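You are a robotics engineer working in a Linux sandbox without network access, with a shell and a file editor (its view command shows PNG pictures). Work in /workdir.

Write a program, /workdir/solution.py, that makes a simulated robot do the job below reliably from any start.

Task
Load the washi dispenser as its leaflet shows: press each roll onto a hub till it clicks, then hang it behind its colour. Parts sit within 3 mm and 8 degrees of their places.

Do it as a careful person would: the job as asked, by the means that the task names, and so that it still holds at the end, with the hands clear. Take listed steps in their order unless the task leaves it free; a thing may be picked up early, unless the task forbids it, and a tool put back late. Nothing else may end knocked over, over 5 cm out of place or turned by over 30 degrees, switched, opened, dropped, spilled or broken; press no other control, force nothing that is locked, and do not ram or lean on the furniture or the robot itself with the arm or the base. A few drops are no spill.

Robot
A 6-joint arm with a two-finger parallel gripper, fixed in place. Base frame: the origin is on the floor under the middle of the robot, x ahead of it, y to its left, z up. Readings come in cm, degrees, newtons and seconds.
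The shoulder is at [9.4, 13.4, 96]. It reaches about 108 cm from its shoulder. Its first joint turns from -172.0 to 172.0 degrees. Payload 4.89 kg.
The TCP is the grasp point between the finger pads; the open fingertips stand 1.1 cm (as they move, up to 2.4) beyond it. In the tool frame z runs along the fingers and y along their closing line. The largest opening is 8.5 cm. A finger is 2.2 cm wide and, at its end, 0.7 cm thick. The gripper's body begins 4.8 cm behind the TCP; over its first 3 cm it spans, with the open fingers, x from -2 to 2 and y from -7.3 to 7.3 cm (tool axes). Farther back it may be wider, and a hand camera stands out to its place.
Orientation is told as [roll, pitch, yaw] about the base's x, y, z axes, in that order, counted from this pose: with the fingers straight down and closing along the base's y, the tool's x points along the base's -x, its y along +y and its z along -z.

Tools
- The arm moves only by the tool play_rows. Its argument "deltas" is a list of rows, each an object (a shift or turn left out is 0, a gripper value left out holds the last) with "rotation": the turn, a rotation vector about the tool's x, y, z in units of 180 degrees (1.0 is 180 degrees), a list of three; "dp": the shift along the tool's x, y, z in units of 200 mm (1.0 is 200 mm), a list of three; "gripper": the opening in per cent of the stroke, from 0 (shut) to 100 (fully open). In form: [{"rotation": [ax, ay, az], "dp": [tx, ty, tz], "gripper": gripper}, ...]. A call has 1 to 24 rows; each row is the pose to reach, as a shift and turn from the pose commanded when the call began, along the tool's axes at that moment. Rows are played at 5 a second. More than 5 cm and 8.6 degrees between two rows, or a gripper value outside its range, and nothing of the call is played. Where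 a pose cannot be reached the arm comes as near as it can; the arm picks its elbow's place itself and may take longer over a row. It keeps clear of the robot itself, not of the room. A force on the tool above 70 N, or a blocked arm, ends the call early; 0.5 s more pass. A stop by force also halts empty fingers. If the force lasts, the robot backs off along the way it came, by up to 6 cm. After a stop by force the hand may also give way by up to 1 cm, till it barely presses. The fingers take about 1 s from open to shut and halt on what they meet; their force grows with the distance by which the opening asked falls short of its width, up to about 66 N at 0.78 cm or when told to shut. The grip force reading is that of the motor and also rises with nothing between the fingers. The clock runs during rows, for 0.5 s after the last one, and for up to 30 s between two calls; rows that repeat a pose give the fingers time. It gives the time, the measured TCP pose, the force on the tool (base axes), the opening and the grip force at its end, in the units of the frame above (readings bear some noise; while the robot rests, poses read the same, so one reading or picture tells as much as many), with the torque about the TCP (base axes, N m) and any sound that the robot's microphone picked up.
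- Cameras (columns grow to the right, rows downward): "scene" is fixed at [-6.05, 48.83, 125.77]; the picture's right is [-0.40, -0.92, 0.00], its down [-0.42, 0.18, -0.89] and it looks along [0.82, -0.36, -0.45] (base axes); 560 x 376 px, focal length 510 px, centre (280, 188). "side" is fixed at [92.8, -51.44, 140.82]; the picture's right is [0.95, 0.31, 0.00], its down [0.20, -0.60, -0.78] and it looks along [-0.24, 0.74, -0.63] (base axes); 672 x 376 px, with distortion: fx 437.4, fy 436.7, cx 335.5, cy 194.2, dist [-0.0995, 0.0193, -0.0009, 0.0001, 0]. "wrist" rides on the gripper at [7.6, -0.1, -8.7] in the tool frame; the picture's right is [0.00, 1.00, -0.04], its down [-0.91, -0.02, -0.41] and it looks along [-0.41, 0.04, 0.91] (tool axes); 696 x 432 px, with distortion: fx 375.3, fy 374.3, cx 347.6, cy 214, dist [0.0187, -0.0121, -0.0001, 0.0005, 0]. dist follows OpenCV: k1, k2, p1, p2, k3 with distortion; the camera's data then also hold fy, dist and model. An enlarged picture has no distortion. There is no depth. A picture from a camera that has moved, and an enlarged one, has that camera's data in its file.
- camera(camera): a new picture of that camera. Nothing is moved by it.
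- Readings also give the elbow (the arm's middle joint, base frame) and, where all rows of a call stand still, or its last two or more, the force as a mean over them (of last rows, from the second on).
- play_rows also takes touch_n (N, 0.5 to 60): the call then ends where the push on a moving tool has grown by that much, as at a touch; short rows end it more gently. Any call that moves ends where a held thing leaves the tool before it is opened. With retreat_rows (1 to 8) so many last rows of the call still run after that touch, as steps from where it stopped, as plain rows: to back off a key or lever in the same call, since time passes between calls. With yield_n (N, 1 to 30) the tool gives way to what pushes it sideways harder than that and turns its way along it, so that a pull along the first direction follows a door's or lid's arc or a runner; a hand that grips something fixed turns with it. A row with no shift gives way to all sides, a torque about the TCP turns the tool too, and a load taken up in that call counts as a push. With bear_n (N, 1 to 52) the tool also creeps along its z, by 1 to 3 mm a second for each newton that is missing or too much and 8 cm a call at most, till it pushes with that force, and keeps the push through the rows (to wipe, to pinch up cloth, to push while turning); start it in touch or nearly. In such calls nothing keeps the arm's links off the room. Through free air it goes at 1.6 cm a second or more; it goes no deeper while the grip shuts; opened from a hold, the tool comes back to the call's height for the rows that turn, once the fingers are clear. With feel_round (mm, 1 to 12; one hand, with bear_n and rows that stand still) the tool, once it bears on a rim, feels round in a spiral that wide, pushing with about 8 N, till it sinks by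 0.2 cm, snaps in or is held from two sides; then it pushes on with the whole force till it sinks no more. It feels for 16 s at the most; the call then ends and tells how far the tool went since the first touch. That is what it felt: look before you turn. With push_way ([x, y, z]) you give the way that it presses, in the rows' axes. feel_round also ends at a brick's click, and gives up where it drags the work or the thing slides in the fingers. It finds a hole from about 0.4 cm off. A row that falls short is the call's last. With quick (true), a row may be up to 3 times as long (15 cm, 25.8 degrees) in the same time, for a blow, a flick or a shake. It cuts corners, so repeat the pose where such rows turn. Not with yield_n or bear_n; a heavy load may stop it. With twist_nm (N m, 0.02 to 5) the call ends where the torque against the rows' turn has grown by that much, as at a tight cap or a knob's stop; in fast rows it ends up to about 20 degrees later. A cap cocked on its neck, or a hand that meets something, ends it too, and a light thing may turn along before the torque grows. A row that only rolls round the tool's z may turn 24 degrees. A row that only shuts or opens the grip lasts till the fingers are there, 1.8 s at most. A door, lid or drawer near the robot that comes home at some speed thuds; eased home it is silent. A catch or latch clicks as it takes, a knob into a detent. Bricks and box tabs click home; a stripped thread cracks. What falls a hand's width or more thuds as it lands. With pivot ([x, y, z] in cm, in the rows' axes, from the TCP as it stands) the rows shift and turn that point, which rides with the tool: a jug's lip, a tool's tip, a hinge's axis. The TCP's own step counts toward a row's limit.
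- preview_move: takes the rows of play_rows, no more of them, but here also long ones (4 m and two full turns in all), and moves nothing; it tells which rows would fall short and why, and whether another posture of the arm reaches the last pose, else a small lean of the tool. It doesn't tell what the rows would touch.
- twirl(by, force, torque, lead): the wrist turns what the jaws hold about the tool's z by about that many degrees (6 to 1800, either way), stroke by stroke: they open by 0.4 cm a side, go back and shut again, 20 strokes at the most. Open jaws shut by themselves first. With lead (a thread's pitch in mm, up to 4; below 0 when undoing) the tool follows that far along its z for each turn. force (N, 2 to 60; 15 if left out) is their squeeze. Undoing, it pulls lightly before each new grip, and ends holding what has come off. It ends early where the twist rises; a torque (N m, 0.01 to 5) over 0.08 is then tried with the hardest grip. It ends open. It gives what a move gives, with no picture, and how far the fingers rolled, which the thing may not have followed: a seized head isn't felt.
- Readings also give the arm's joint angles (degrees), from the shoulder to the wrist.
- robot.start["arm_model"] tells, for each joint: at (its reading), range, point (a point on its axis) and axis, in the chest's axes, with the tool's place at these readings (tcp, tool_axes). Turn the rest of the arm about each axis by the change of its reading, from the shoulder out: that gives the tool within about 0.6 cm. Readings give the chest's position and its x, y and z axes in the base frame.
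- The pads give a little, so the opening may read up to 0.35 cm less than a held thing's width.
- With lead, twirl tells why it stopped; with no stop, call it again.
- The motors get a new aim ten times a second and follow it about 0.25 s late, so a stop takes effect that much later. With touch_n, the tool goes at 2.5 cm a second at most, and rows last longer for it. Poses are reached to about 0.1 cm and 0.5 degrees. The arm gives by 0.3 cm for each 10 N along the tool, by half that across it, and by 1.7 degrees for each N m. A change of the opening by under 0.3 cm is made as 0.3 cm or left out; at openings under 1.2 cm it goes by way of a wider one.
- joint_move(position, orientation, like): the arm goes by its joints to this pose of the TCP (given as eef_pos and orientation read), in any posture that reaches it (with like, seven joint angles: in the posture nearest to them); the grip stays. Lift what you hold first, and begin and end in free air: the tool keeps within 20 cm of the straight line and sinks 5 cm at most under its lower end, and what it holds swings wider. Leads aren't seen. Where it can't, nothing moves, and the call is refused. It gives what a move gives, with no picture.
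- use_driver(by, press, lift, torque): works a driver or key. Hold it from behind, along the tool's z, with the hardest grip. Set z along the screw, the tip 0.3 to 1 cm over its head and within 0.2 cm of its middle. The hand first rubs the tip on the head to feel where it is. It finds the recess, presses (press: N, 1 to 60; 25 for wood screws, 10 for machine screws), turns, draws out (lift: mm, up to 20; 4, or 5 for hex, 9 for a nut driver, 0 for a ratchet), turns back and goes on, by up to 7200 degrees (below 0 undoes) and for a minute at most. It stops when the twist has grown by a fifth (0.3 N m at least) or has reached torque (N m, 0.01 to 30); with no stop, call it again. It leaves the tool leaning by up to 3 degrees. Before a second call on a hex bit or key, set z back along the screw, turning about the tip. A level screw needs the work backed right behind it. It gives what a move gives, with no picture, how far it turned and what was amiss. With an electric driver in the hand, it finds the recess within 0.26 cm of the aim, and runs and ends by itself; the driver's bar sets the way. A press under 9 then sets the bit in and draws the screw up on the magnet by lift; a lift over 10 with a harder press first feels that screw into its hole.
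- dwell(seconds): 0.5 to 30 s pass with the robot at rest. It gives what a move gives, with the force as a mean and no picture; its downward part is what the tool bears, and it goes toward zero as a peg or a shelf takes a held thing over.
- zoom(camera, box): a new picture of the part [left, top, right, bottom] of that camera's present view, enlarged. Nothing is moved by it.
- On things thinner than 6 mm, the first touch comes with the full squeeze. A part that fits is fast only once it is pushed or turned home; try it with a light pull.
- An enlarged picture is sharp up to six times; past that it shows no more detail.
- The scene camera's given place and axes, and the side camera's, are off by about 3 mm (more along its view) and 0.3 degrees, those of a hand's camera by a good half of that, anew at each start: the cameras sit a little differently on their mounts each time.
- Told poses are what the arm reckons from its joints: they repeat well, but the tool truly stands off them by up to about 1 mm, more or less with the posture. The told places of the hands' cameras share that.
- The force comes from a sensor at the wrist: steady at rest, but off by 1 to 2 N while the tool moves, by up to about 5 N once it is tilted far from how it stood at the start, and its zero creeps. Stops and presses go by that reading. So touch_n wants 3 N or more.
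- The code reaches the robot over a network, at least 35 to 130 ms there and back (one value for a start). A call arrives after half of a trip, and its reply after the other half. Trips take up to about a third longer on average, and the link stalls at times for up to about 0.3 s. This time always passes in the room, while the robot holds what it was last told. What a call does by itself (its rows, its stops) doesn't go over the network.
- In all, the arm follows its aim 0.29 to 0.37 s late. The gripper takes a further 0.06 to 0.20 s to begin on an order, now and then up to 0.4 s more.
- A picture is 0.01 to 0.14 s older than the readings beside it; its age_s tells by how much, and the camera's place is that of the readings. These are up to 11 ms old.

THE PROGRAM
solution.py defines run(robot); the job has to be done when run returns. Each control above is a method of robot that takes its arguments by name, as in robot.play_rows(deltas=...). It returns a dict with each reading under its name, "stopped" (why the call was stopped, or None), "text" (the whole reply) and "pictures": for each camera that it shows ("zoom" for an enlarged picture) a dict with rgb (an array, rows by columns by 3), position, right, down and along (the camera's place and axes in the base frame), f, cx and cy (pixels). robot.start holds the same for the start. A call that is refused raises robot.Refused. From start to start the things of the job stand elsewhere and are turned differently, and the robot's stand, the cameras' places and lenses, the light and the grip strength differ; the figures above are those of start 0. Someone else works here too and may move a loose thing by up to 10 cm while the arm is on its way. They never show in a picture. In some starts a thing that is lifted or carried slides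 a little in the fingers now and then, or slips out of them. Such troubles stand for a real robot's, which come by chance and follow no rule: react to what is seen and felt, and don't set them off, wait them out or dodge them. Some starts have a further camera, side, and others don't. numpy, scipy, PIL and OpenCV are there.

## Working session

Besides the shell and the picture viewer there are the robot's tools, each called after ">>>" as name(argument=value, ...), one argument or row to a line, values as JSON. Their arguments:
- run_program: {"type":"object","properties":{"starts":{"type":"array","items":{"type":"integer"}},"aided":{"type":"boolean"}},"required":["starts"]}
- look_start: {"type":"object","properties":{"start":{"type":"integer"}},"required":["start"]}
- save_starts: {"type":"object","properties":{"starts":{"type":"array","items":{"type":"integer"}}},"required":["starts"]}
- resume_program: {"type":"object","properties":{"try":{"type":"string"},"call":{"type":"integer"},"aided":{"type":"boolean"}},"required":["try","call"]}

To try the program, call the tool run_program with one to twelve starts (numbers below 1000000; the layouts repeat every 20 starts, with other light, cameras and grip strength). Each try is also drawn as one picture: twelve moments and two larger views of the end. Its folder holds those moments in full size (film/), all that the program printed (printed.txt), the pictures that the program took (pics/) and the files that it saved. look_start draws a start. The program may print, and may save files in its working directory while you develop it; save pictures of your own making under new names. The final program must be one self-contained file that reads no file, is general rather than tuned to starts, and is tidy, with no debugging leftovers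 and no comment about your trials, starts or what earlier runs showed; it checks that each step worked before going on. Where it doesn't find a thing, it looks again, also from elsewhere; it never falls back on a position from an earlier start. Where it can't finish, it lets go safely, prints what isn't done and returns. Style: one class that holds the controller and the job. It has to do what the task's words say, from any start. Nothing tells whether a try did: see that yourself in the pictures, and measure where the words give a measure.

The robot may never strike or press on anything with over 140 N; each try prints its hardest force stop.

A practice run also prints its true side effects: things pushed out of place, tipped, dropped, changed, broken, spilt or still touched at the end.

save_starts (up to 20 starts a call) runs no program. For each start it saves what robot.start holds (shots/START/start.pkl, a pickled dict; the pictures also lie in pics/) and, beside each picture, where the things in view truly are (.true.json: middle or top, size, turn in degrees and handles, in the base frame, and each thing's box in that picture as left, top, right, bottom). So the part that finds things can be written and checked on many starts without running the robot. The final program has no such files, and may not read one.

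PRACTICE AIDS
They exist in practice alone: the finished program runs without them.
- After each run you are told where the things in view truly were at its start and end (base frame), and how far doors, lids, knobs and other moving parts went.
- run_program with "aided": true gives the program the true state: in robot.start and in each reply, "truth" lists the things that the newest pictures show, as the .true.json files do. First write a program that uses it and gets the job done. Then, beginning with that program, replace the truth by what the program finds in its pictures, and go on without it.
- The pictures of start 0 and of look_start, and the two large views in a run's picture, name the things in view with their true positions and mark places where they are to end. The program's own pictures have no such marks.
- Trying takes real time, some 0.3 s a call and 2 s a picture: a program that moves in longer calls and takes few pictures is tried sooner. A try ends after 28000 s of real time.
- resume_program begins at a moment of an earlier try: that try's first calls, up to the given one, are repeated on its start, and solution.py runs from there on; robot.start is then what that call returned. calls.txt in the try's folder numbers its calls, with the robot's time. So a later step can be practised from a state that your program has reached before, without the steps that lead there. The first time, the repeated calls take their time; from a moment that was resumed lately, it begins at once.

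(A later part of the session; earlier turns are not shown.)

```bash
        rim, facing = rim[facing > -0.25], facing[facing > -0.25]
        shape = s * (FLANGE_RADIUS * rim + np.outer(facing < 0, FLANGE_THICKNESS * UP))
        for guess in [foot] + [point - 0.6 * UP for _, point in spots[:1]]:
            x, agreed = self.fit_outline([view], lambda x: (x + shape, rim, np.cross(UP, rim)),
                                         np.tile([-1.0, 0, 0], (len(rim), 1)), guess, np.array([1, 1, 0.001]),
                                         (0.7, 0.3, 0.15))
            if agreed > 0.6:
                return x
        return None

    def measure_roll(self, views, colour, place, loose):
        """Refine a roll's place from the rims of the face in view; None if it isn't there.

        Unless it is `loose`, the face is taken to stay in its plane.
        """
        (centre, axis), s, eye = place, self.scale, views[0]["position"]
        side = np.sign((eye - centre) @ axis)
        flanged = colour in self.clicked and side < 0
        axes = frame(side * axis)
        ring = spokes(UP, 60)
        facing = ring @ unit((eye - centre) @ axes)
        outer = ring[facing < 0.1]
        inner = ring * (FLANGE_RADIUS if flanged else CORE_RADIUS) + np.outer(flanged * (facing < 0), FLANGE_THICKNESS * UP)
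        shape = s * (np.vstack([inner, ROLL_RADIUS * outer]) + ROLL_WIDTH / 2 * UP)
        outward = np.vstack([-ring, outer])

        def turned(x):
            return axes @ cv2.Rodrigues(np.radians([x[3], x[4], 0]))[0]

        def outline(x):
            turn = turned(x).T
            return centre + axes @ x[:3] + shape @ turn, outward @ turn, np.cross(UP, outward) @ turn

        face = centre + s * ROLL_WIDTH / 2 * axes[:, 2]
        spread = np.array([1, 1, 1, 15, 15] if loose else [1, 1, 0.01, 0.1, 0.1])
        for point in [spot[1] for spot in self.roll_spots(views[:1], colour, face, axes[:, 2], 2.0)[:1]] + [face]:
            guess = np.append((point - face) @ axes, [0, 0])
            x, agreed = self.fit_outline(views, outline, np.tile(hue_weights(colour), (len(shape), 1)),
                                         guess, spread, (0.5, 0.3, 0.12))
            if agreed > 0.6:
                return centre + axes @ x[:3], side * turned(x)[:, 2]
        return None
E
cat > dev/t1.py <<'E'
import sys,glob,pickle,time; sys.path.insert(0,'dev')
from main import *
class Fake:
    def __init__(s,d): s.start=d['start']
def load(f):
    d=pickle.load(open(f,'rb')); w=WashiLoader(Fake(d)); p,R=w.aim; v0=d['start']['pictures']['wrist']
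    C=lambda v: np.column_stack([v['right'],v['down'],v['along']]); M=R.T@C(v0)
    mi,ha=w.hand_boxes(8.5)
    for v in d['views']:
        R=C(v)@M.T; p=v['position']-R@w.lens; v['hand']=[p+(m+CORNERS*(h+.1))@R.T for m,h in zip(mi[:7],ha)]
    return w,d
if __name__=='__main__':
  for f in sorted(glob.glob('runs/*/survey.pkl'))[int(sys.argv[1])::int(sys.argv[2])]:
    w,d=load(f); V=d['views']; T={t['name']:t for t in d['truth']}; t0=time.time()
    w.balance_colours(V[:7]); m=w.find_table(V[:7]); t1=time.time()
    D=T['washi dispenser']
    if m is None: print(f,'NO TABLE'); continue
    w.find_clutter(V); t2=time.time()
    ok=[w.find_hubs(V,m), w.find_dispenser(V,m,50)]+[w.find_flat_roll(V,c,w.dispenser,60) for c in HUES]
    hubs=np.array([t['centre'] for t in d['truth'] if t['name']=='tape hub'])
    print(f[14:16],all(ok),'tab %.2f s %.3f wood %.2f'%(w.table-D['foot_top_z'][0],w.scale-D['size'][0]/13.93,w.wood),'hubs',len(w.hubs),np.round(max(np.linalg.norm((hubs-h)[:,:2],axis=1).min() for h in w.hubs),1),
      'disp',(w.on_dispenser(np.array([0,4,2.7]))-D['centre']).round(1),round(w.dispenser[3]-D['yaw']),'rolls',[float(np.linalg.norm((w.rolls[c][0]-T[c+' washi roll']['centre'])[:2]).round(1)) for c in w.rolls],
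      [(round(np.linalg.norm(b[1]-b[0])),round(b[2,2]-w.table)) for b in w.boards],'t %.0f %.0f %.0f'%(t1-t0,t2-t1,time.time()-t2))
    w.robot=None; pickle.dump((w,d['truth']),open('dev/w%s.pkl'%f[14:16],'wb'))
E
export OMP_NUM_THREADS=1 OPENBLAS_NUM_THREADS=1; (python3 dev/t1.py 0 2 > dev/o1 2>&1 & python3 dev/t1.py 1 2 > dev/o2 2>&1; wait); sort dev/o1 dev/o2
```

```text
20 True tab -0.65 s -0.009 wood 0.20 hubs 4 0.3 disp [ 0.2 -0.3 -0.6] -1 rolls [0.4, 0.2, 0.4, 0.4] [(44, 22), (11, 15)] t 9 1 9
21 True tab -0.49 s -0.004 wood 0.39 hubs 4 0.1 disp [ 0.1  0.  -0.6] 1 rolls [0.1, 0.0, 0.0, 0.1] [(41, 29), (13, 22)] t 9 1 9
22 True tab -1.09 s 0.004 wood 0.38 hubs 4 0.1 disp [ 0.2 -0.3 -1.1] 0 rolls [0.4, 0.4, 0.4, 0.3] [(44, 29), (42, 22)] t 9 1 9
23 True tab -0.07 s -0.015 wood 0.36 hubs 4 0.1 disp [ 0.2 -0.1 -0.1] 1 rolls [0.2, 0.1, 0.1, 0.2] [(24, 23), (40, 19)] t 9 1 9
24 True tab 0.54 s -0.015 wood 0.46 hubs 4 0.4 disp [-0.1  0.2  0.5] 0 rolls [0.5, 0.5, 0.5, 0.4] [(43, 29), (36, 20)] t 9 1 9
25 True tab -0.11 s -0.007 wood 0.41 hubs 4 0.1 disp [ 0.2 -0.  -0.1] 0 rolls [0.1, 0.0, 0.2, 0.1] [(47, 29)] t 9 1 9
26 True tab -1.24 s -0.003 wood 0.37 hubs 4 0.3 disp [ 0.6 -0.  -1.3] 0 rolls [0.5, 0.5, 0.7, 0.4] [(41, 28), (22, 20)] t 9 1 10
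27 True tab -0.90 s 0.004 wood 0.43 hubs 4 0.3 disp [ 0.5 -0.1 -0.9] 1 rolls [0.6, 0.9, 0.8, 0.5] [(45, 30), (22, 16)] t 9 1 9
28 True tab -0.58 s -0.002 wood 0.40 hubs 4 0.1 disp [ 0.1 -0.1 -0.6] -1 rolls [0.3, 0.3, 0.1, 0.3] [(42, 28), (28, 21)] t 9 1 9
29 True tab -0.38 s -0.006 wood 0.37 hubs 4 0.5 disp [ 0.4  0.1 -0.5] -1 rolls [0.6, 0.5, 0.5, 0.6] [(45, 29)] t 9 1 9
30 True tab -0.99 s -0.011 wood 0.35 hubs 4 0.1 disp [ 0. -0. -1.] 1 rolls [0.2, 0.3, 0.1, 0.2] [(41, 27)] t 9 1 9
31 True tab -0.74 s -0.004 wood 0.38 hubs 4 0.5 disp [ 0.7  0.2 -0.7] 0 rolls [0.8, 0.8, 0.7, 0.7] [(47, 29), (33, 21)] t 9 2 9
32 True tab -0.74 s 0.005 wood 0.36 hubs 4 0.2 disp [ 0.1  0.2 -0.7] 1 rolls [0.3, 0.1, 0.2, 0.1] [(44, 29), (19, 16)] t 9 1 8
33 True tab 0.08 s -0.022 wood 0.46 hubs 4 0.4 disp [-0.2 -0.4  0. ] 0 rolls [0.5, 0.5, 0.4, 0.6] [(41, 26), (17, 25)] t 9 1 9
34 True tab -0.61 s -0.015 wood 0.44 hubs 4 0.2 disp [ 0.3 -0.2 -0.7] 1 rolls [0.5, 0.3, 0.1, 0.3] [(44, 29), (22, 20)] t 8 2 8
35 True tab -0.78 s -0.011 wood 0.40 hubs 4 0.2 disp [ 0.1  0.2 -0.9] 1 rolls [0.1, 0.2, 0.2, 0.3] [(41, 30), (29, 21)] t 9 1 8
36 True tab -0.91 s -0.009 wood 0.31 hubs 4 0.5 disp [ 0.4  0.4 -1. ] -1 rolls [0.7, 0.5, 0.6, 0.4] [(43, 30), (12, 20)] t 9 1 8
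37 True tab -0.83 s -0.006 wood 0.34 hubs 4 0.3 disp [ 0.4 -0.1 -0.9] 0 rolls [0.5, 0.4, 0.6, 0.3] [(44, 29), (27, 22)] t 9 1 9
38 True tab -0.47 s -0.015 wood 0.36 hubs 4 0.2 disp [ 0.1 -0.1 -0.5] 1 rolls [0.2, 0.1, 0.1, 0.2] [(46, 31), (32, 22)] t 9 2 9
39 True tab -0.71 s -0.020 wood 0.32 hubs 4 0.2 disp [ 0.4 -0.1 -0.8] 0 rolls [0.2, 0.4, 0.4, 0.2] [(43, 28), (8, 19), (15, 11)] t 9 1 8
```

```bash
cd /workdir && ls && ls dev && wc dev/main.py
```

```text
dev
pics
runs
shots
solution.py
start0
a.png
b.png
base.py
col.py
e1.py
e2.py
e3.py
e4.py
geo.py
kin_test.py
l0r.png
l1r.png
l2r.png
l4r.png
m_scene0.png
m_scene1.png
m_side0.png
m_side1.png
m_wrist0.png
m_wrist1.png
main.py
mont.py
o1
o2
summ.py
summ2.py
t1.py
w20.pkl
w21.pkl
w22.pkl
w23.pkl
w24.pkl
w25.pkl
w26.pkl
w27.pkl
w28.pkl
w29.pkl
w30.pkl
w31.pkl
w32.pkl
w33.pkl
w34.pkl
w35.pkl
w36.pkl
w37.pkl
w38.pkl
w39.pkl
  695  4562 37793 dev/main.py
```

```bash
cd /workdir && sed -n 1,420p dev/main.py
```

```text
"""Load the washi dispenser: click each roll onto a hub, then hang it behind its colour.

Lengths are in cm, angles in degrees, forces in N. A pose is (position, matrix of tool axes).
A roll's place is (centre, axis); on a hub, the axis points from the flange to the dome.
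"""
import itertools
import math

import cv2
import numpy as np
from scipy import ndimage
from scipy.optimize import least_squares
from scipy.spatial import cKDTree
from scipy.spatial.transform import Rotation

# The kit's proportions. Its true size is measured, and kept as a factor in `scale`.
ROLL_RADIUS, CORE_RADIUS, ROLL_WIDTH = 2.35, 1.715, 1.46
FLANGE_RADIUS, FLANGE_THICKNESS, BARREL_RADIUS, HUB_LENGTH = 1.86, 0.19, 1.52, 2.88
BLOCK_SIDE, BLOCK_HEIGHT, HUB_SPACING = 14.05, 1.77, 8.27
PITCH, MARK_LENGTH, MARK_WIDTH, MARK_HEIGHT = 3.2, 1.53, 0.92, 3.36
AXLE_BACK, AXLE_HEIGHT, PRONG_HEIGHT = 5.28, 4.19, 5.4
HUES = {"red": 5.0, "orange": 33.0, "green": 103.0, "blue": -144.0}

PAD_HALF_WIDTH = 1.1
GIVE = np.array([0.015, 0.015, 0.035])  # cm per N along the tool's axes
UP = np.array([0.0, 0.0, 1.0])
FINGERS_DOWN = np.diag([-1.0, 1.0, -1.0])
CORNERS = np.array(list(itertools.product((-1.0, 1.0), repeat=3)))


def unit(v):
    return v / np.maximum(np.linalg.norm(v, axis=-1, keepdims=True), 1e-12)


def about_y(angle):
    c, s = math.cos(math.radians(angle)), math.sin(math.radians(angle))
    return np.array([[c, 0, s], [0, 1, 0], [-s, 0, c]])


def about_z(angle):
    c, s = math.cos(math.radians(angle)), math.sin(math.radians(angle))
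    return np.array([[c, -s, 0], [s, c, 0], [0, 0, 1]])


def bearing(v):
    return math.degrees(math.atan2(v[1], v[0]))


def angle_between(a, b):
    return math.degrees(math.acos(np.clip(unit(a) @ unit(b), -1, 1)))


def frame(axis):
    """Axes with z along `axis` and a level y."""
    y = unit(np.cross(UP, axis)) if abs(axis[2]) < 1 - 1e-9 else np.array([0.0, 1.0, 0.0])
    return np.column_stack([np.cross(y, axis), y, axis])


def spokes(axis, count):
    """Evenly spread unit vectors square to `axis`."""
    angles = np.arange(count) * 2 * np.pi / count
    return np.column_stack([np.cos(angles), np.sin(angles)]) @ frame(axis)[:, :2].T


def lattice(xs, ys, zs):
    return np.stack(np.meshgrid(xs, ys, zs), axis=-1).reshape(-1, 3).astype(float)


def hue_weights(colour):
    """Weights on red, green and blue that respond to this colour and not to grey."""
    c, s = math.cos(math.radians(HUES[colour])), math.sin(math.radians(HUES[colour]))
    return c * np.array([1, -0.5, -0.5]) + s * np.array([0, 0.866, -0.866])


def chroma(rgb):
    """Complex colour: the angle is the hue, the length the saturation."""
    r, g, b = np.moveaxis(np.log(np.float32(rgb) + 8), -1, 0)
    return r - (g + b) / 2 + 0.866j * (g - b)


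def sample(image, pixels):
    """Values of an image at a two-dimensional array of pixel positions; zero outside it."""
    return cv2.remap(image, np.float32(pixels), None, cv2.INTER_LINEAR)


def fingertip(opening):
    """How far the fingertips stand beyond the TCP."""
    return float(np.interp(opening, [0.0, 3.0, 4.6, 6.0, 8.5], [2.4, 2.37, 2.2, 1.9, 1.1]))


class WashiLoader:
    """The controller and the job. A step that did not work raises RuntimeError."""

    def __init__(self, robot):
        self.robot = robot
        self.reply = robot.start
        self.aim = self.measured_pose()
        self.opening = robot.start["width"]
        self.sounds = ""
        self.read_arm_model()
        position, axes = self.aim
        picture = robot.start["pictures"]["wrist"]
        self.lens = (picture["position"] - position) @ axes
        self.lens_slant = angle_between(picture["along"], axes[:, 2])
        self.lens_error = np.zeros(6)
        self.gains = np.ones(3, np.float32)
        self.wood = 0.35
        self.scale = 1.0
        self.table = None
        self.dispenser = None    # middle of the row of colour marks, and its bearing
        self.order = list(HUES)  # the marks from left to right, which is the leaflet's order
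        self.block = None        # middle of the hub block's top, and its bearing
        self.hubs = []           # feet of the hubs that are still free
        self.rolls = {}
        self.clicked = set()
        self.held = None
        self.in_hand = None      # the held roll's place in the tool frame
        self.boards = []         # corners of the leaflets
        self.clutter = np.zeros((0, 3))
        self.obstacles = cKDTree(self.clutter)

    # ------------------------------------------------------------------ the arm's geometry

    def read_arm_model(self):
        """Link lengths and joint limits, from the arm model turned back to zero."""
        model = self.robot.start["arm_model"]
        real = [i for i, (low, high) in enumerate(model["range"]) if high > low]
        points = np.array([model["point"][i] for i in real] + [model["tcp"]])
        axes = np.array([model["axis"][i] for i in real] + list(model["tool_axes"]))
        for k, i in enumerate(real):
            back = Rotation.from_rotvec(-model["at"][i] * unit(axes[k]), degrees=True)
            points[k + 1:] = points[k] + back.apply(points[k + 1:] - points[k])
            axes[k + 1:] = back.apply(axes[k + 1:])
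        self.limits = np.array(model["range"])[real]
        self.shoulder = points[0] + self.robot.start["chest position"]
        self.upper_arm, self.forearm = np.diff(points[1:4, 2])
        self.wrist_length = points[6, 0] - points[4, 0]
        self.side_offset = points[4, 1] - points[0, 1]
        self.hand_length = points[6, 1] - points[4, 1]
        self.zero_axes = np.round(axes[6:]).T

    def pose_of(self, q):
        swing, pitch = about_z(q[0]), about_y(q[1] + q[2] - q[3])
        wrist = (self.upper_arm * about_y(q[1])[:, 2] + self.forearm * about_y(q[1] + q[2])[:, 2]
                 + self.wrist_length * pitch[:, 0] + [0, self.side_offset, 0])
        roll = Rotation.from_euler("x", -q[4], degrees=True).as_matrix()
        axes = swing @ pitch @ roll @ about_y(q[5]) @ self.zero_axes
        return self.shoulder + swing @ wrist + self.hand_length * axes[:, 2], axes

    def joints_of(self, position, axes):
        """Joint angles with the elbow up, or None where the pose is out of reach."""
        wrist = position - self.hand_length * axes[:, 2] - self.shoulder
        radius = math.hypot(wrist[0], wrist[1])
        if radius < 1.5 * self.side_offset:
            return None
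        swing = math.atan2(wrist[1], wrist[0]) - math.asin(self.side_offset / radius)
        m = about_z(-math.degrees(swing)) @ axes @ self.zero_axes.T
        pitch = math.atan2(-m[0, 1], -m[2, 1])
        out = math.sqrt(radius ** 2 - self.side_offset ** 2) - self.wrist_length * math.cos(pitch)
        high = wrist[2] + self.wrist_length * math.sin(pitch)
        a, b = self.upper_arm, self.forearm
        bend = (out ** 2 + high ** 2 - a ** 2 - b ** 2) / (2 * a * b)
        if abs(bend) >= 1:
            return None
        elbow = math.acos(bend)
        lift = math.atan2(out, high) - math.atan2(b * math.sin(elbow), a + b * bend)
        q = np.degrees([swing, lift, elbow, lift + elbow - pitch,
                        math.acos(max(-1, min(1, m[1, 1]))), math.atan2(-m[1, 0], m[1, 2])])
        inside = np.all(q > self.limits[:, 0] + 1) and np.all(q < self.limits[:, 1] - 1)
        return q if inside and q[4] > 12 else None

    def hand_boxes(self, opening):
        """Middles and half sizes of boxes round the hand; the first four are the fingers."""
        side, tip = opening / 2, fingertip(opening)
        paired = [((0, side + 0.35, tip - 1.95), (PAD_HALF_WIDTH, 0.35, 1.95)),
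                  ((0, side + 1.05, tip - 2.25), (0.8, 0.35, 1.65)),
                  ((0, side + 1.6, tip - 5.3), (1.5, 1.9, 1.7))]
        boxes = [(np.multiply(middle, (1, sign, 1)), half) for middle, half in paired for sign in (1, -1)]
        boxes += [((0, 0, -6.9), (2.0, 7.3, 2.1)),
                  ((-4.4, 0, -9.9), (1.2, 3.0, 2.0)),
                  (self.lens + (0.5, 0, -1.0), (1.7, 1.7, 1.8))]
        return np.array([box[0] for box in boxes]), np.array([box[1] for box in boxes])

    def arm_spine(self, position, axes, q):
        """Points along the middle of the wrist and the forearm."""
        swing = about_z(q[0])
        across, ahead = swing[:, 1], swing @ about_y(q[1] + q[2] - q[3])[:, 0]
        wrist = position - self.hand_length * axes[:, 2]
        knee = wrist - self.wrist_length * ahead
        end = knee - self.side_offset * across
        links = [(position - 12 * axes[:, 2], wrist - 3 * axes[:, 2], 6), (wrist, knee - 3 * ahead, 5),
                 (knee, end - 3 * across, 6), (end, end - self.forearm * swing @ about_y(q[1] + q[2])[:, 2], 11)]
        return np.vstack([np.linspace(*link) for link in links])

    # ------------------------------------------------------------------ keeping clear

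    def map_obstacles(self, without=None):
        """Gather points on everything that stands on the table, bar the roll `without`."""
        s, parts = self.scale, [self.clutter]
        if self.dispenser is not None:
            along = np.linspace(-7, 7, 25)
            shape = [lattice(along, [-0.8, 0, 0.6], [2.4, MARK_HEIGHT]), lattice(along, np.linspace(1, 8.8, 9), 1.35)]
            faces = lattice(np.arange(-2, 3) * PITCH, [-0.54, 0, 0.54], 0).sum(axis=1)
            for height in np.linspace(1.9, PRONG_HEIGHT, 8):
                half = np.interp(height, [1.35, PRONG_HEIGHT], [2.05, 1.2])
                shape.append(lattice(faces, [AXLE_BACK - half, AXLE_BACK, AXLE_BACK + half], height))
            parts.append(self.on_dispenser(np.vstack(shape)))
        if self.block is not None:
            across = np.linspace(-0.5, 0.5, 15) * BLOCK_SIDE * s
            parts.append(self.block[:3] + lattice(across, across, -0.4) @ about_z(self.block[3]).T)
        for foot in self.hubs:
            parts += [foot + s * (BARREL_RADIUS * spokes(UP, 16) + 1.6 * UP), [foot + 2.4 * s * UP]]
        for colour, (centre, axis) in self.rolls.items():
            if colour not in (without, self.held):
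                for side in (axis / 2, -axis / 2):
                    parts.append(centre + s * (ROLL_RADIUS * spokes(axis, 24) + ROLL_WIDTH * side))
                    if colour in self.clicked:
                        parts.append([centre + s * HUB_LENGTH * side])
        self.obstacles = cKDTree(np.vstack(parts))

    def room(self, position, axes, opening, passing=False):
        """The robot's tightest gap as a share of a comfortable one; -inf where it can't reach."""
        q = self.joints_of(position, axes)
        if q is None:
            return -math.inf
        if self.table is None:
            return math.inf
        spine = self.arm_spine(position, axes, q)
        arm = min(self.obstacles.query(spine)[0].min(), spine[:, 2].min() - self.table) - 4.4
        middles, halves = self.hand_boxes(opening)
        wanted = [1.0 if passing else 0.35] * 4 + [1.2] * 5
        if passing and self.held:
            centre, axis = self.in_hand
            extent = np.maximum(ROLL_RADIUS * np.sqrt(1 - axis.clip(-1, 1) ** 2) + ROLL_WIDTH / 2 * abs(axis), 1.4)
            middles, halves = np.vstack([middles, centre]), np.vstack([halves, self.scale * extent])
            wanted.append(1.0)
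        gaps = position[2] + middles @ axes[2] - halves @ abs(axes[2]) - self.table
        if not passing:
            gaps[:4] += 0.4
        near = self.obstacles.data[self.obstacles.query_ball_point(position - 5 * axes[:, 2], 14)]
        if len(near):
            beyond = abs(((near - position) @ axes)[:, None] - middles) - halves
            apart = np.linalg.norm(beyond.clip(0), axis=2) + beyond.max(axis=2).clip(None, 0)
            gaps = np.minimum(gaps, apart.min(axis=0))
        return min(arm / 2.5, (gaps / wanted).min())

    def sweep(self, start, goal, straight):
        """Poses from one to the other, the wrist turning within its limits; None if there are none."""
        ends = self.joints_of(*start), self.joints_of(*goal)
        if ends[0] is None or ends[1] is None:
            return None
        change = ends[1] - ends[0]
        count = math.ceil(max(np.linalg.norm(goal[0] - start[0]) / 2.5, abs(change).max() / 5, 1))
        poses, last = [], ends[0]
        for share in np.arange(1, count + 1) / count:
            position, axes = self.pose_of(ends[0] + share * change)
            if straight:
                position = start[0] + share * (goal[0] - start[0])
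                q = self.joints_of(position, axes)
                if q is None or abs(q - last).max() > 25 or q[2] > max(ends[0][2], ends[1][2], 145) + 1:
                    return None
                last = q
            poses.append((position, axes))
        return poses

    def route(self, goal):
        """The lowest way through free air to a pose."""
        start, width = self.aim, self.reply["width"]
        enough = min(1.3, 0.9 * self.room(*start, width, True), 0.9 * self.room(*goal, width, True)) - 0.02
        best, most = None, min(0.4, enough)
        for rise, straight in itertools.product((0, 3, 6, 10, 15, 22, 30), (True, False)):
            height = min(start[0][2], goal[0][2]) + rise
            first, last = [(p + UP * max(0, height - p[2]), axes) for p, axes in (start, goal)]
            middle = (first[0] + last[0]) / 2
            inward = middle + 12 * unit((self.shoulder - middle) * (1, 1, 0))
            for via in ([], [(first[0], last[1])], [(last[0], first[1])], [(inward, first[1]), (inward, last[1])]):
                stops = [start, first, *via, last, goal]
                legs = [self.sweep(a, b, straight) for a, b in zip(stops, stops[1:])]
                if any(leg is None for leg in legs):
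                    continue
                poses, least = sum(legs, []), math.inf
                for pose in poses:
                    least = min(least, self.room(*pose, width, True))
                    if least < most:
                        break
                if least >= enough:
                    return poses
                if least > most:
                    best, most = poses, least
        if best is None:
            raise RuntimeError("no free way for the arm")
        return best

    # ------------------------------------------------------------------ moving

    def measured_pose(self):
        turn = Rotation.from_euler("xyz", self.reply["orientation"], degrees=True)
        return np.array(self.reply["eef_pos"], float), turn.as_matrix() @ FINGERS_DOWN

    def play(self, poses, **stops):
        """Play poses as rows. Tells whether a touch ended them."""
        for first in range(0, len(poses), 24):
            part, (origin, axes) = poses[first:first + 24], self.aim
            rows = [{"dp": ((p - origin) @ axes / 20).tolist(),
                     "rotation": (Rotation.from_matrix(axes.T @ r).as_rotvec() / np.pi).tolist(),
                     "gripper": float(min(100, self.opening / 8.5 * 100))} for p, r in part]
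            self.reply = self.robot.play_rows(deltas=rows, **stops)
            text, stopped = self.reply["text"], self.reply["stopped"]
            self.sounds += "".join(line for line in text.splitlines() if line.startswith("heard"))
            short = "out of reach" in text
            self.aim = self.measured_pose() if stopped or short else part[-1]
            if self.held and self.reply["width"] < 1.5 * ROLL_RADIUS * self.scale:
                self.held = None
                raise RuntimeError("the roll slipped from the fingers")
            if stopped and stops:
                return True
            if stopped or short:
                raise RuntimeError(stopped or "the arm fell short of its aim")
        return False

    def follow(self, poses, step=4.0, rest=2, **stops):
        """Go along a string of poses, at most `step` a row, easing in and out."""
        poses = [self.aim] + poses
        turns = [Rotation.from_matrix(a[1].T @ b[1]).as_rotvec(degrees=True) for a, b in zip(poses, poses[1:])]
        shifts = [b[0] - a[0] for a, b in zip(poses, poses[1:])]
        costs = [max(np.linalg.norm(d) / step, np.linalg.norm(t) / 8, 1e-9) for d, t in zip(shifts, turns)]
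        marks = np.concatenate([[0], np.cumsum(costs)])
        speeds = np.array([0.4] + [1.0] * math.ceil(marks[-1] - 0.8) + [0.4])
        rows = []
        for at in np.interp(np.cumsum(speeds) / speeds.sum() * marks[-1], marks, np.arange(len(marks))):
            i = min(int(at), len(costs) - 1)
            turn = Rotation.from_rotvec((at - i) * turns[i], degrees=True).as_matrix()
            rows.append((poses[i][0] + (at - i) * shifts[i], poses[i][1] @ turn))
        return self.play(rows + rows[-1:] * rest, **stops)

    def shift(self, by, **how):
        return self.follow([(self.aim[0] + by, self.aim[1])], **how)

    def travel(self, goal):
        self.follow(self.route(goal))
        self.aim = self.measured_pose()

    def settle_at(self, goal):
        """A short move through free air, repeated till the tool really is there."""
        for _ in range(3):
            self.follow([goal], step=2.0)
            self.aim = self.measured_pose()
            if np.linalg.norm(self.aim[0] - goal[0]) < 0.03:
                break

    def grip(self, opening):
        self.opening = opening
        self.play([self.aim] * 2)

    # ------------------------------------------------------------------ pictures

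    def camera_pose(self, view, error=None):
        error = self.lens_error if error is None else error
        axes = np.column_stack([view["right"], view["down"], view["along"]])
        return view["position"] + axes @ error[:3], axes @ cv2.Rodrigues(np.radians(error[3:]))[0]

    def project(self, view, points, error=None):
        eye, axes = self.camera_pose(view, error)
        local = (points - eye) @ axes
        x, y = np.moveaxis(local[..., :2] / local[..., 2:].clip(0.3), -1, 0)
        k1, k2, p1, p2, k3 = view.get("dist", np.zeros(5))
        r2 = (x * x + y * y).clip(0, 2)
        radial = 1 + r2 * (k1 + r2 * (k2 + r2 * k3))
        u = x * radial + 2 * p1 * x * y + p2 * (r2 + 2 * x * x)
        v = y * radial + 2 * p2 * x * y + p1 * (r2 + 2 * y * y)
        return np.stack([view["cx"] + view["f"] * u, view["cy"] + view.get("fy", view["f"]) * v], axis=-1) - 0.5

    def rays(self, view, pixels):
        matrix = np.array([[view["f"], 0, view["cx"]], [0, view.get("fy", view["f"]), view["cy"]], [0, 0, 1]])
        flat = cv2.undistortPoints(np.float64(pixels).reshape(-1, 1, 2) + 0.5, matrix, view.get("dist"))[:, 0]
        return unit(np.column_stack([flat, np.ones(len(flat))]) @ self.camera_pose(view)[1].T)

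    def silhouette(self, view, bodies):
        """Mask of the pixels that these convex bodies cover."""
        mask = np.zeros(view["rgb"].shape[:2], np.uint8)
        for points in bodies:
            cv2.fillConvexPoly(mask, cv2.convexHull(np.int32(self.project(view, points).round())), 1)
        return mask

    def unhidden(self, view):
        """Mask of the pixels that show neither the hand nor a leaflet."""
        return np.float32(1 - self.silhouette(view, view["hand"] + self.boards))

    def look(self):
        self.reply = self.robot.camera(camera="wrist")
        position, axes = self.measured_pose()
        middles, halves = self.hand_boxes(self.reply["width"])
        hand = [position + (m + CORNERS * (h + 0.1)) @ axes.T for m, h in zip(middles[:7], halves)]
        return dict(self.reply["pictures"]["wrist"], hand=hand)

    def enlarge(self, view, points):
        """An enlarged picture of these points, in the colours of the plain one."""
        size = np.array(view["rgb"].shape[1::-1])
        pixels = self.project(view, points).clip(0, size)
        share = np.clip((np.ptp(pixels, axis=0) / size).max() + 0.05, 1 / 6, 1)
        corner = np.clip((pixels.min(axis=0) + pixels.max(axis=0) - share * size) / 2, 0, size - share * size)
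        left, top, right, bottom = (int(v) for v in (*corner, *(corner + share * size)))
        close = self.robot.zoom(camera="wrist", box=[left, top, right, bottom])["pictures"]["zoom"]
        tint = view["rgb"][top:bottom, left:right].mean(axis=(0, 1)) / close["rgb"].mean(axis=(0, 1))
        return dict(close, rgb=np.float32(close["rgb"] * tint), hand=view["hand"])

    def likeness(self, view, shade):
        """How much each pixel looks like a roll's colour, like "wood" or "dark"."""
        rgb = cv2.GaussianBlur(view["rgb"] * self.gains, (0, 0), 0.7)
        if shade == "dark":
            return -np.log(rgb[..., 0] + 8)
        tone = chroma(rgb)
        hue = HUES.get(shade, HUES["orange"])
        span = 45 if shade in ("green", "blue") else 20
        least = {"orange": 1.2, "red": 0.8}.get(shade, 0.35) * self.wood
        off = abs(np.angle(tone * np.exp(-1j * math.radians(hue)), deg=True))
        return np.float32((2 - 2 * off / span).clip(0, 1) * ((abs(tone) - least) / (0.5 * self.wood)).clip(0, 1))

    def spots(self, views, shade, centre, axis, reach, inside, outside):
        """Places on a plane, best first, where a shade fills one band of radii but not the others."""
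```

```bash
cd /workdir && sed -n 420,700p dev/main.py
```

```text
        """Places on a plane, best first, where a shade fills one band of radii but not the others."""
        cell = max(0.1, reach / 250, inside[1] / 20)
        border = max(band[1] for band in outside)
        line = np.arange(-round((reach + border) / cell), round((reach + border) / cell) + 1) * cell
        plane = (centre + lattice(line, line, 0) @ frame(axis).T).reshape(len(line), len(line), 3)
        near = line[abs(line) <= border]
        radii = np.hypot(*np.meshgrid(near, near))
        kernels = [np.float32((radii >= low) & (radii <= high)) for low, high in (inside, *outside)]
        total, count = 0.0, 0.0
        for view in views:
            pixels = self.project(view, plane)
            seen = np.float32(sample(self.unhidden(view), pixels) > 0.99)
            values = sample(self.likeness(view, shade), pixels) * seen
            shares = [cv2.filter2D(seen, -1, k / k.sum()) for k in kernels]
            means = [cv2.filter2D(values, -1, k / k.sum()) / share.clip(0.01) for k, share in zip(kernels, shares)]
            usable = (shares[0] > 0.6) & (np.min(shares, axis=0) > 0.3)
            total, count = total + usable * (means[0] - np.sum(means[1:], axis=0)), count + usable
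        score = total / np.maximum(count, min(2, len(views))) * (np.hypot(*np.meshgrid(line, line)) <= reach)
        peaks = (score == ndimage.maximum_filter(score, int(2 * inside[1] / cell) + 3)) & (score > 0.1)
        return sorted(zip(score[peaks], plane[peaks]), key=lambda spot: -spot[0])[:8]

    def trace_edges(self, view, points, outward, along, weights, reach, error):
        """For each outline point, where the weighted colour falls most steeply outward."""
        offsets = np.linspace(-reach, reach, 41)
        pixels = self.project(view, points[:, None] + offsets[:, None] * outward[:, None], error)
        image = cv2.GaussianBlur(view["rgb"] * self.gains, (0, 0), 1.2)
        profile = (sample(image, pixels) * weights[:, None]).sum(axis=2)
        fall = -ndimage.gaussian_filter1d(profile, 1.5, axis=1, order=1, mode="nearest")
        seen = ndimage.minimum_filter1d(sample(self.unhidden(view), pixels), 5, axis=1) > 0.99
        rows, peak = np.arange(len(points)), (fall * seen)[:, 1:-1].argmax(axis=1) + 1
        before, at, after = (fall[rows, peak + k] for k in (-1, 0, 1))
        part = (0.5 * (before - after) / np.minimum(before - 2 * at + after, -1e-6)).clip(-1, 1)
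        found = pixels[rows, peak] + part[:, None] * (pixels[rows, peak + 1] - pixels[rows, peak])
        tangent = unit(self.project(view, points + 0.02 * along, error) - pixels[:, 20])
        drop = profile[rows, (peak - 8).clip(0)] - profile[rows, (peak + 8).clip(0, 40)]
        per_cm = view["f"] / np.linalg.norm(points.mean(axis=0) - view["position"])
        normal = np.column_stack([-tangent[:, 1], tangent[:, 0]]) / per_cm
        return found, normal, seen[:, 20] & (drop > 6), seen[:, 20]

    def fit_outline(self, views, outline, weights, guess, spread, reaches, error_of=lambda x: None):
        """Fit an outline's parameters to edges. Gives them, and the share of the outline that agrees."""
        x = guess

        def misses(trial):
            points = outline(trial)[0]
            return np.concatenate([((self.project(view, points, error_of(trial)) - found) * normal).sum(axis=1)[good]
                                   for view, (found, normal, good, _) in zip(views, edges)])

        def costs(trial):
            miss = misses(trial)
            return np.concatenate([miss / np.sqrt(1 + (miss * 8 / reach) ** 2) / 0.02, (trial - guess) / spread])

        for reach in reaches:
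            edges = [self.trace_edges(view, *outline(x), weights, reach, error_of(x)) for view in views]
            x = least_squares(costs, x, x_scale=spread, max_nfev=30).x
        in_view = max(sum(edge[3].sum() for edge in edges), 0.4 * len(weights) * len(views))
        return x, (abs(misses(x)) < 0.04).sum() / in_view

    # ------------------------------------------------------------------ finding things

    def on_dispenser(self, points):
        """Base-frame places of points given along the marks, behind them and over the table."""
        return self.dispenser[:3] + self.scale * (points - MARK_HEIGHT * UP) @ about_z(self.dispenser[3]).T

    def slot(self, colour):
        along = (self.order.index(colour) - 1.5) * PITCH
        return self.on_dispenser(np.array([along, AXLE_BACK, AXLE_HEIGHT])), about_z(self.dispenser[3])[:, 0]

    def seat(self, foot):
        return foot + self.scale * (FLANGE_THICKNESS + ROLL_WIDTH / 2) * UP, UP

    def at_height(self, point, height):
        return np.array([point[0], point[1], self.table + self.scale * height])

    def balance_colours(self, views):
        """Take the bright, pale bulk of the pictures as grey."""
        pixels = np.vstack([view["rgb"][::6, ::6].reshape(-1, 3) for view in views])
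        pale = pixels[(abs(chroma(pixels)) < 0.35) & (pixels.min(axis=1) > 70) & (pixels.max(axis=1) < 240)]
        if len(pale):
            self.gains = np.float32(np.median(pale.mean(axis=1, keepdims=True) / pale, axis=0))

    def find_table(self, views):
        """The table's height: that at which the views agree best on a square of dark hubs."""
        best = (0.45, None)
        for z in self.shoulder[2] - np.arange(10, 32, 1.0):
            centre = np.array([self.shoulder[0] + 25, 0, z])
            spots = self.spots(views, "dark", centre, UP, 65, (0, 1.5), [(2.3, 2.9)])
            for group in itertools.combinations(spots, 4):
                points = np.array([spot[1] for spot in group])
                sides = np.sort([np.linalg.norm(a - b) for a, b in itertools.combinations(points, 2)])
                score = np.mean([spot[0] for spot in group])
                if np.allclose(sides, HUB_SPACING * np.sqrt([1, 1, 1, 1, 2, 2]), rtol=0.13) and score > best[0]:
                    best = (score, points.mean(axis=0), sides[:4].mean() / HUB_SPACING)
        if best[1] is None:
            return None
        _, middle, self.scale = best
        self.table = middle[2] - self.scale * (BLOCK_HEIGHT + 0.6)
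        patch = (self.at_height(middle, BLOCK_HEIGHT) + 1.5 * spokes(UP, 12))[None]
        tones = [abs(chroma(sample(view["rgb"] * self.gains, self.project(view, patch)))) for view in views
                 if sample(self.unhidden(view), self.project(view, patch)).min() > 0.99]
        if tones:
            self.wood = float(np.median(tones))
        return middle

    def find_hubs(self, views, near):
        """Find the hub block and the free hubs on it."""
        s = self.scale
        top = self.at_height(near, BLOCK_HEIGHT)
        dark = self.spots(views, "dark", top + 0.6 * UP, UP, 22, (0, 1.5 * s), [(2.3 * s, 2.9 * s)])
        for score, middle in self.spots(views, "wood", top, UP, 16, (0, 7 * s), [(9 * s, 11 * s)]):
            feet = [point - 0.6 * UP for strength, point in dark
                    if strength > 0.45 and abs(np.linalg.norm((point - middle)[:2]) - s * HUB_SPACING / 2 ** 0.5) < 1.8]
            free = [foot for foot in feet if all(np.linalg.norm(foot - centre) > 2.5 or colour == self.held
                                                 for colour, (centre, _) in self.rolls.items())]
            if score > 0.25 and feet:
                middle = np.mean(feet, axis=0) if len(feet) == 4 else middle
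                self.block, self.hubs = np.append(middle, bearing(feet[0] - middle) + 45), free
                return True
        return False

    def find_dispenser(self, views, near, reach):
        """Find the row of four colour marks."""
        centre = self.at_height(near, MARK_HEIGHT)
        spots = [self.spots(views, colour, centre, UP, reach, (0, 0.5), [(1.1, 1.6)]) for colour in self.order]
        steps, best = np.arange(4) - 1.5, 0.6
        for group in itertools.product(*spots):
            points = np.array([spot[1] for spot in group])
            middle, step = points.mean(axis=0), steps @ points / (steps @ steps)
            crooked = abs(middle + np.outer(steps, step) - points).max()
            score = sum(spot[0] for spot in group)
            if crooked < 0.5 and abs(np.linalg.norm(step) / (PITCH * self.scale) - 1) < 0.1 and score > best:
                best, self.dispenser = score, np.append(middle, bearing(step))
        return best > 0.6

    def roll_spots(self, views, colour, face, axis, reach):
        s = self.scale
        return self.spots(views, colour, face, axis, reach, (1.8 * s, 2.3 * s), [(0, 1.3 * s), (2.8 * s, 3.3 * s)])

    def find_flat_roll(self, views, colour, near, reach):
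        for score, face in self.roll_spots(views, colour, self.at_height(near, ROLL_WIDTH), UP, reach)[:1]:
            if score > 0.3:
                self.rolls[colour] = self.at_height(face, ROLL_WIDTH / 2), UP
                return True
        return False

    def find_clutter(self, views):
        """Triangulate whatever stands up from the table; tall clusters become flat boards."""
        sift, matcher = cv2.SIFT_create(contrastThreshold=0.025), cv2.BFMatcher()
        features = [sift.detectAndCompute(cv2.cvtColor(view["rgb"], cv2.COLOR_RGB2GRAY),
                                          1 - self.silhouette(view, view["hand"])) for view in views]
        points = [np.zeros((0, 3))]
        for (a, (keys_a, looks_a)), (b, (keys_b, looks_b)) in itertools.combinations(zip(views, features), 2):
            base = b["position"] - a["position"]
            if not 6 < np.linalg.norm(base) < 30 or min(len(keys_a), len(keys_b)) < 2:
                continue
            pairs = [m for m, rival in matcher.knnMatch(looks_a, looks_b, k=2) if m.distance < 0.75 * rival.distance]
            if not pairs:
                continue
            ray_a = self.rays(a, [keys_a[m.queryIdx].pt for m in pairs])
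            ray_b = self.rays(b, [keys_b[m.trainIdx].pt for m in pairs])
            normal = np.cross(ray_a, ray_b)
            depth = (np.cross(base, ray_b) * normal).sum(axis=1) / (normal ** 2).sum(axis=1).clip(1e-9)
            meet = (abs(unit(normal) @ base) < 0.25) & (depth > 15) & (depth < 100)
            points.append((self.camera_pose(a)[0] + depth[:, None] * ray_a)[meet])
        points = np.vstack(points)
        points = points[(points[:, 2] > self.table + 0.8) & (points[:, 2] < self.table + 36)]
        points = points[cKDTree(points).query_ball_point(points, 2.0, return_length=True) >= 4]
        self.boards, faces = [], []
        while (board := self.fit_board(points[points[:, 2] > self.table + 7])) is not None:
            across, upward = np.linspace(0, 1, 35), np.linspace(0, 1, 25)
            face = board[0] + lattice(across, upward, 0)[:, :2] @ (board[1:3] - board[0])
            stand = [np.linspace(top, self.at_height(2 * top - foot, 0), 20)
                     for foot, top in zip(np.linspace(*board[:2], 20)[1:-1], np.linspace(*board[2:], 20)[1:-1])]
            points = points[cKDTree(face).query(points)[0] > 2.5]
            self.boards.append(board)
            faces += [face, *stand]
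        low = points[points[:, 2] < self.table + 7]
        low = np.unique(np.round(low / 0.4), axis=0) * 0.4
        self.clutter = np.vstack([*faces, *(low + 0.6 * side for side in spokes(UP, 4))])

    def fit_board(self, points):
        """Corners of the largest leaning board among these points, feet first; None if there is none."""
        if len(points) < 25:
            return None
        tree, random, on = cKDTree(points), np.random.default_rng(0), points[:0]
        for seed in points[random.integers(len(points), size=300)]:
            a, b = points[random.choice(tree.query_ball_point(seed, 15), 2)]
            normal = unit(np.cross(a - seed, b - seed))
            if 0.1 < abs(normal[2]) < 0.8:
                flat = points[abs((points - seed) @ normal) < 0.5]
                along = (flat - seed) @ frame(normal)[:, 1]
                line = np.sort(along)
                gaps = line[1:][np.diff(line) > 9]
                flat = flat[np.searchsorted(gaps, along, "right") == np.searchsorted(gaps, 0, "right")]
                on = max(on, flat, key=len)
        if len(on) < 25:
            return None
        middle = on.mean(axis=0)
        normal = np.linalg.svd(on - middle, full_matrices=False)[2][2]
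        downhill, level, _ = frame(normal).T
        sides, slopes = (on - middle) @ level, (on - middle) @ downhill
        foot = (self.table - middle[2]) / min(downhill[2], -0.5)
        return np.array([middle + slope * downhill + side * level
                         for slope in (foot, slopes.min() - 2.5) for side in (sides.min() - 2, sides.max() + 2)])

    def marks_outline(self, x):
        """Edge points of the marks, with their normals and tangents, for (place, bearing, scale)."""
        long_sides = lattice(np.linspace(-0.28, 0.28, 4) * MARK_LENGTH, [-MARK_WIDTH / 2, MARK_WIDTH / 2], 0)
        short_sides = lattice([-MARK_LENGTH / 2, MARK_LENGTH / 2], np.linspace(-0.18, 0.18, 4) * MARK_WIDTH, 0)
        points = np.vstack([np.vstack([long_sides, short_sides]) + (i * PITCH, 0, 0) for i in np.arange(4) - 1.5])
        outward = np.tile(np.sign(np.vstack([long_sides * (0, 1, 0), short_sides * (1, 0, 0)])), (4, 1))
        turn = about_z(x[3]).T
        return x[:3] + x[4] * points @ turn, outward @ turn, np.cross(UP, outward @ turn)

    def marks_weights(self):
        return np.repeat([hue_weights(colour) for colour in self.order], 16, axis=0)

    def measure_dispenser(self, view, height_spread=0.05):
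        """Refine the dispenser's place. Gives the enlarged picture, or None if the marks aren't there."""
        guess = np.append(self.dispenser, self.scale)
        close = self.enlarge(view, self.on_dispenser(lattice([-6.2, 6.2], [-1, 1], MARK_HEIGHT)))
        x, agreed = self.fit_outline([close], self.marks_outline, self.marks_weights(), guess,
                                     np.array([1, 1, height_spread, 10, 1e-5]), (0.8, 0.4, 0.15))
        if agreed < 0.45:
            return None
        self.dispenser = x[:4]
        return close

    def measure_hub(self, view, foot):
        """The exact place of the hub near `foot`, from the rim of its flange; None if there is none."""
        s = self.scale
        spots = self.spots([view], "dark", foot + 0.6 * UP, UP, 2.0, (0, 1.5 * s), [(2.3 * s, 2.9 * s)])
        rim = spokes(UP, 72)
        facing = rim @ unit((view["position"] - foot) * (1, 1, 0))
        rim, facing = rim[facing > -0.25], facing[facing > -0.25]
        shape = s * (FLANGE_RADIUS * rim + np.outer(facing < 0, FLANGE_THICKNESS * UP))
        for guess in [foot] + [point - 0.6 * UP for _, point in spots[:1]]:
            x, agreed = self.fit_outline([view], lambda x: (x + shape, rim, np.cross(UP, rim)),
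                                         np.tile([-1.0, 0, 0], (len(rim), 1)), guess, np.array([1, 1, 0.001]),
                                         (0.7, 0.3, 0.15))
            if agreed > 0.6:
                return x
        return None

    def measure_roll(self, views, colour, place, loose):
        """Refine a roll's place from the rims of the face in view; None if it isn't there.

        Unless it is `loose`, the face is taken to stay in its plane.
        """
        (centre, axis), s, eye = place, self.scale, views[0]["position"]
        side = np.sign((eye - centre) @ axis)
        flanged = colour in self.clicked and side < 0
        axes = frame(side * axis)
        ring = spokes(UP, 60)
        facing = ring @ unit((eye - centre) @ axes)
        outer = ring[facing < 0.1]
        inner = ring * (FLANGE_RADIUS if flanged else CORE_RADIUS) + np.outer(flanged * (facing < 0), FLANGE_THICKNESS * UP)
        shape = s * (np.vstack([inner, ROLL_RADIUS * outer]) + ROLL_WIDTH / 2 * UP)
        outward = np.vstack([-ring, outer])

        def turned(x):
            return axes @ cv2.Rodrigues(np.radians([x[3], x[4], 0]))[0]

        def outline(x):
            turn = turned(x).T
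            return centre + axes @ x[:3] + shape @ turn, outward @ turn, np.cross(UP, outward) @ turn

        face = centre + s * ROLL_WIDTH / 2 * axes[:, 2]
        spread = np.array([1, 1, 1, 15, 15] if loose else [1, 1, 0.01, 0.1, 0.1])
        for point in [spot[1] for spot in self.roll_spots(views[:1], colour, face, axes[:, 2], 2.0)[:1]] + [face]:
            guess = np.append((point - face) @ axes, [0, 0])
            x, agreed = self.fit_outline(views, outline, np.tile(hue_weights(colour), (len(shape), 1)),
                                         guess, spread, (0.5, 0.3, 0.12))
            if agreed > 0.6:
                return centre + axes @ x[:3], side * turned(x)[:, 2]
        return None
```

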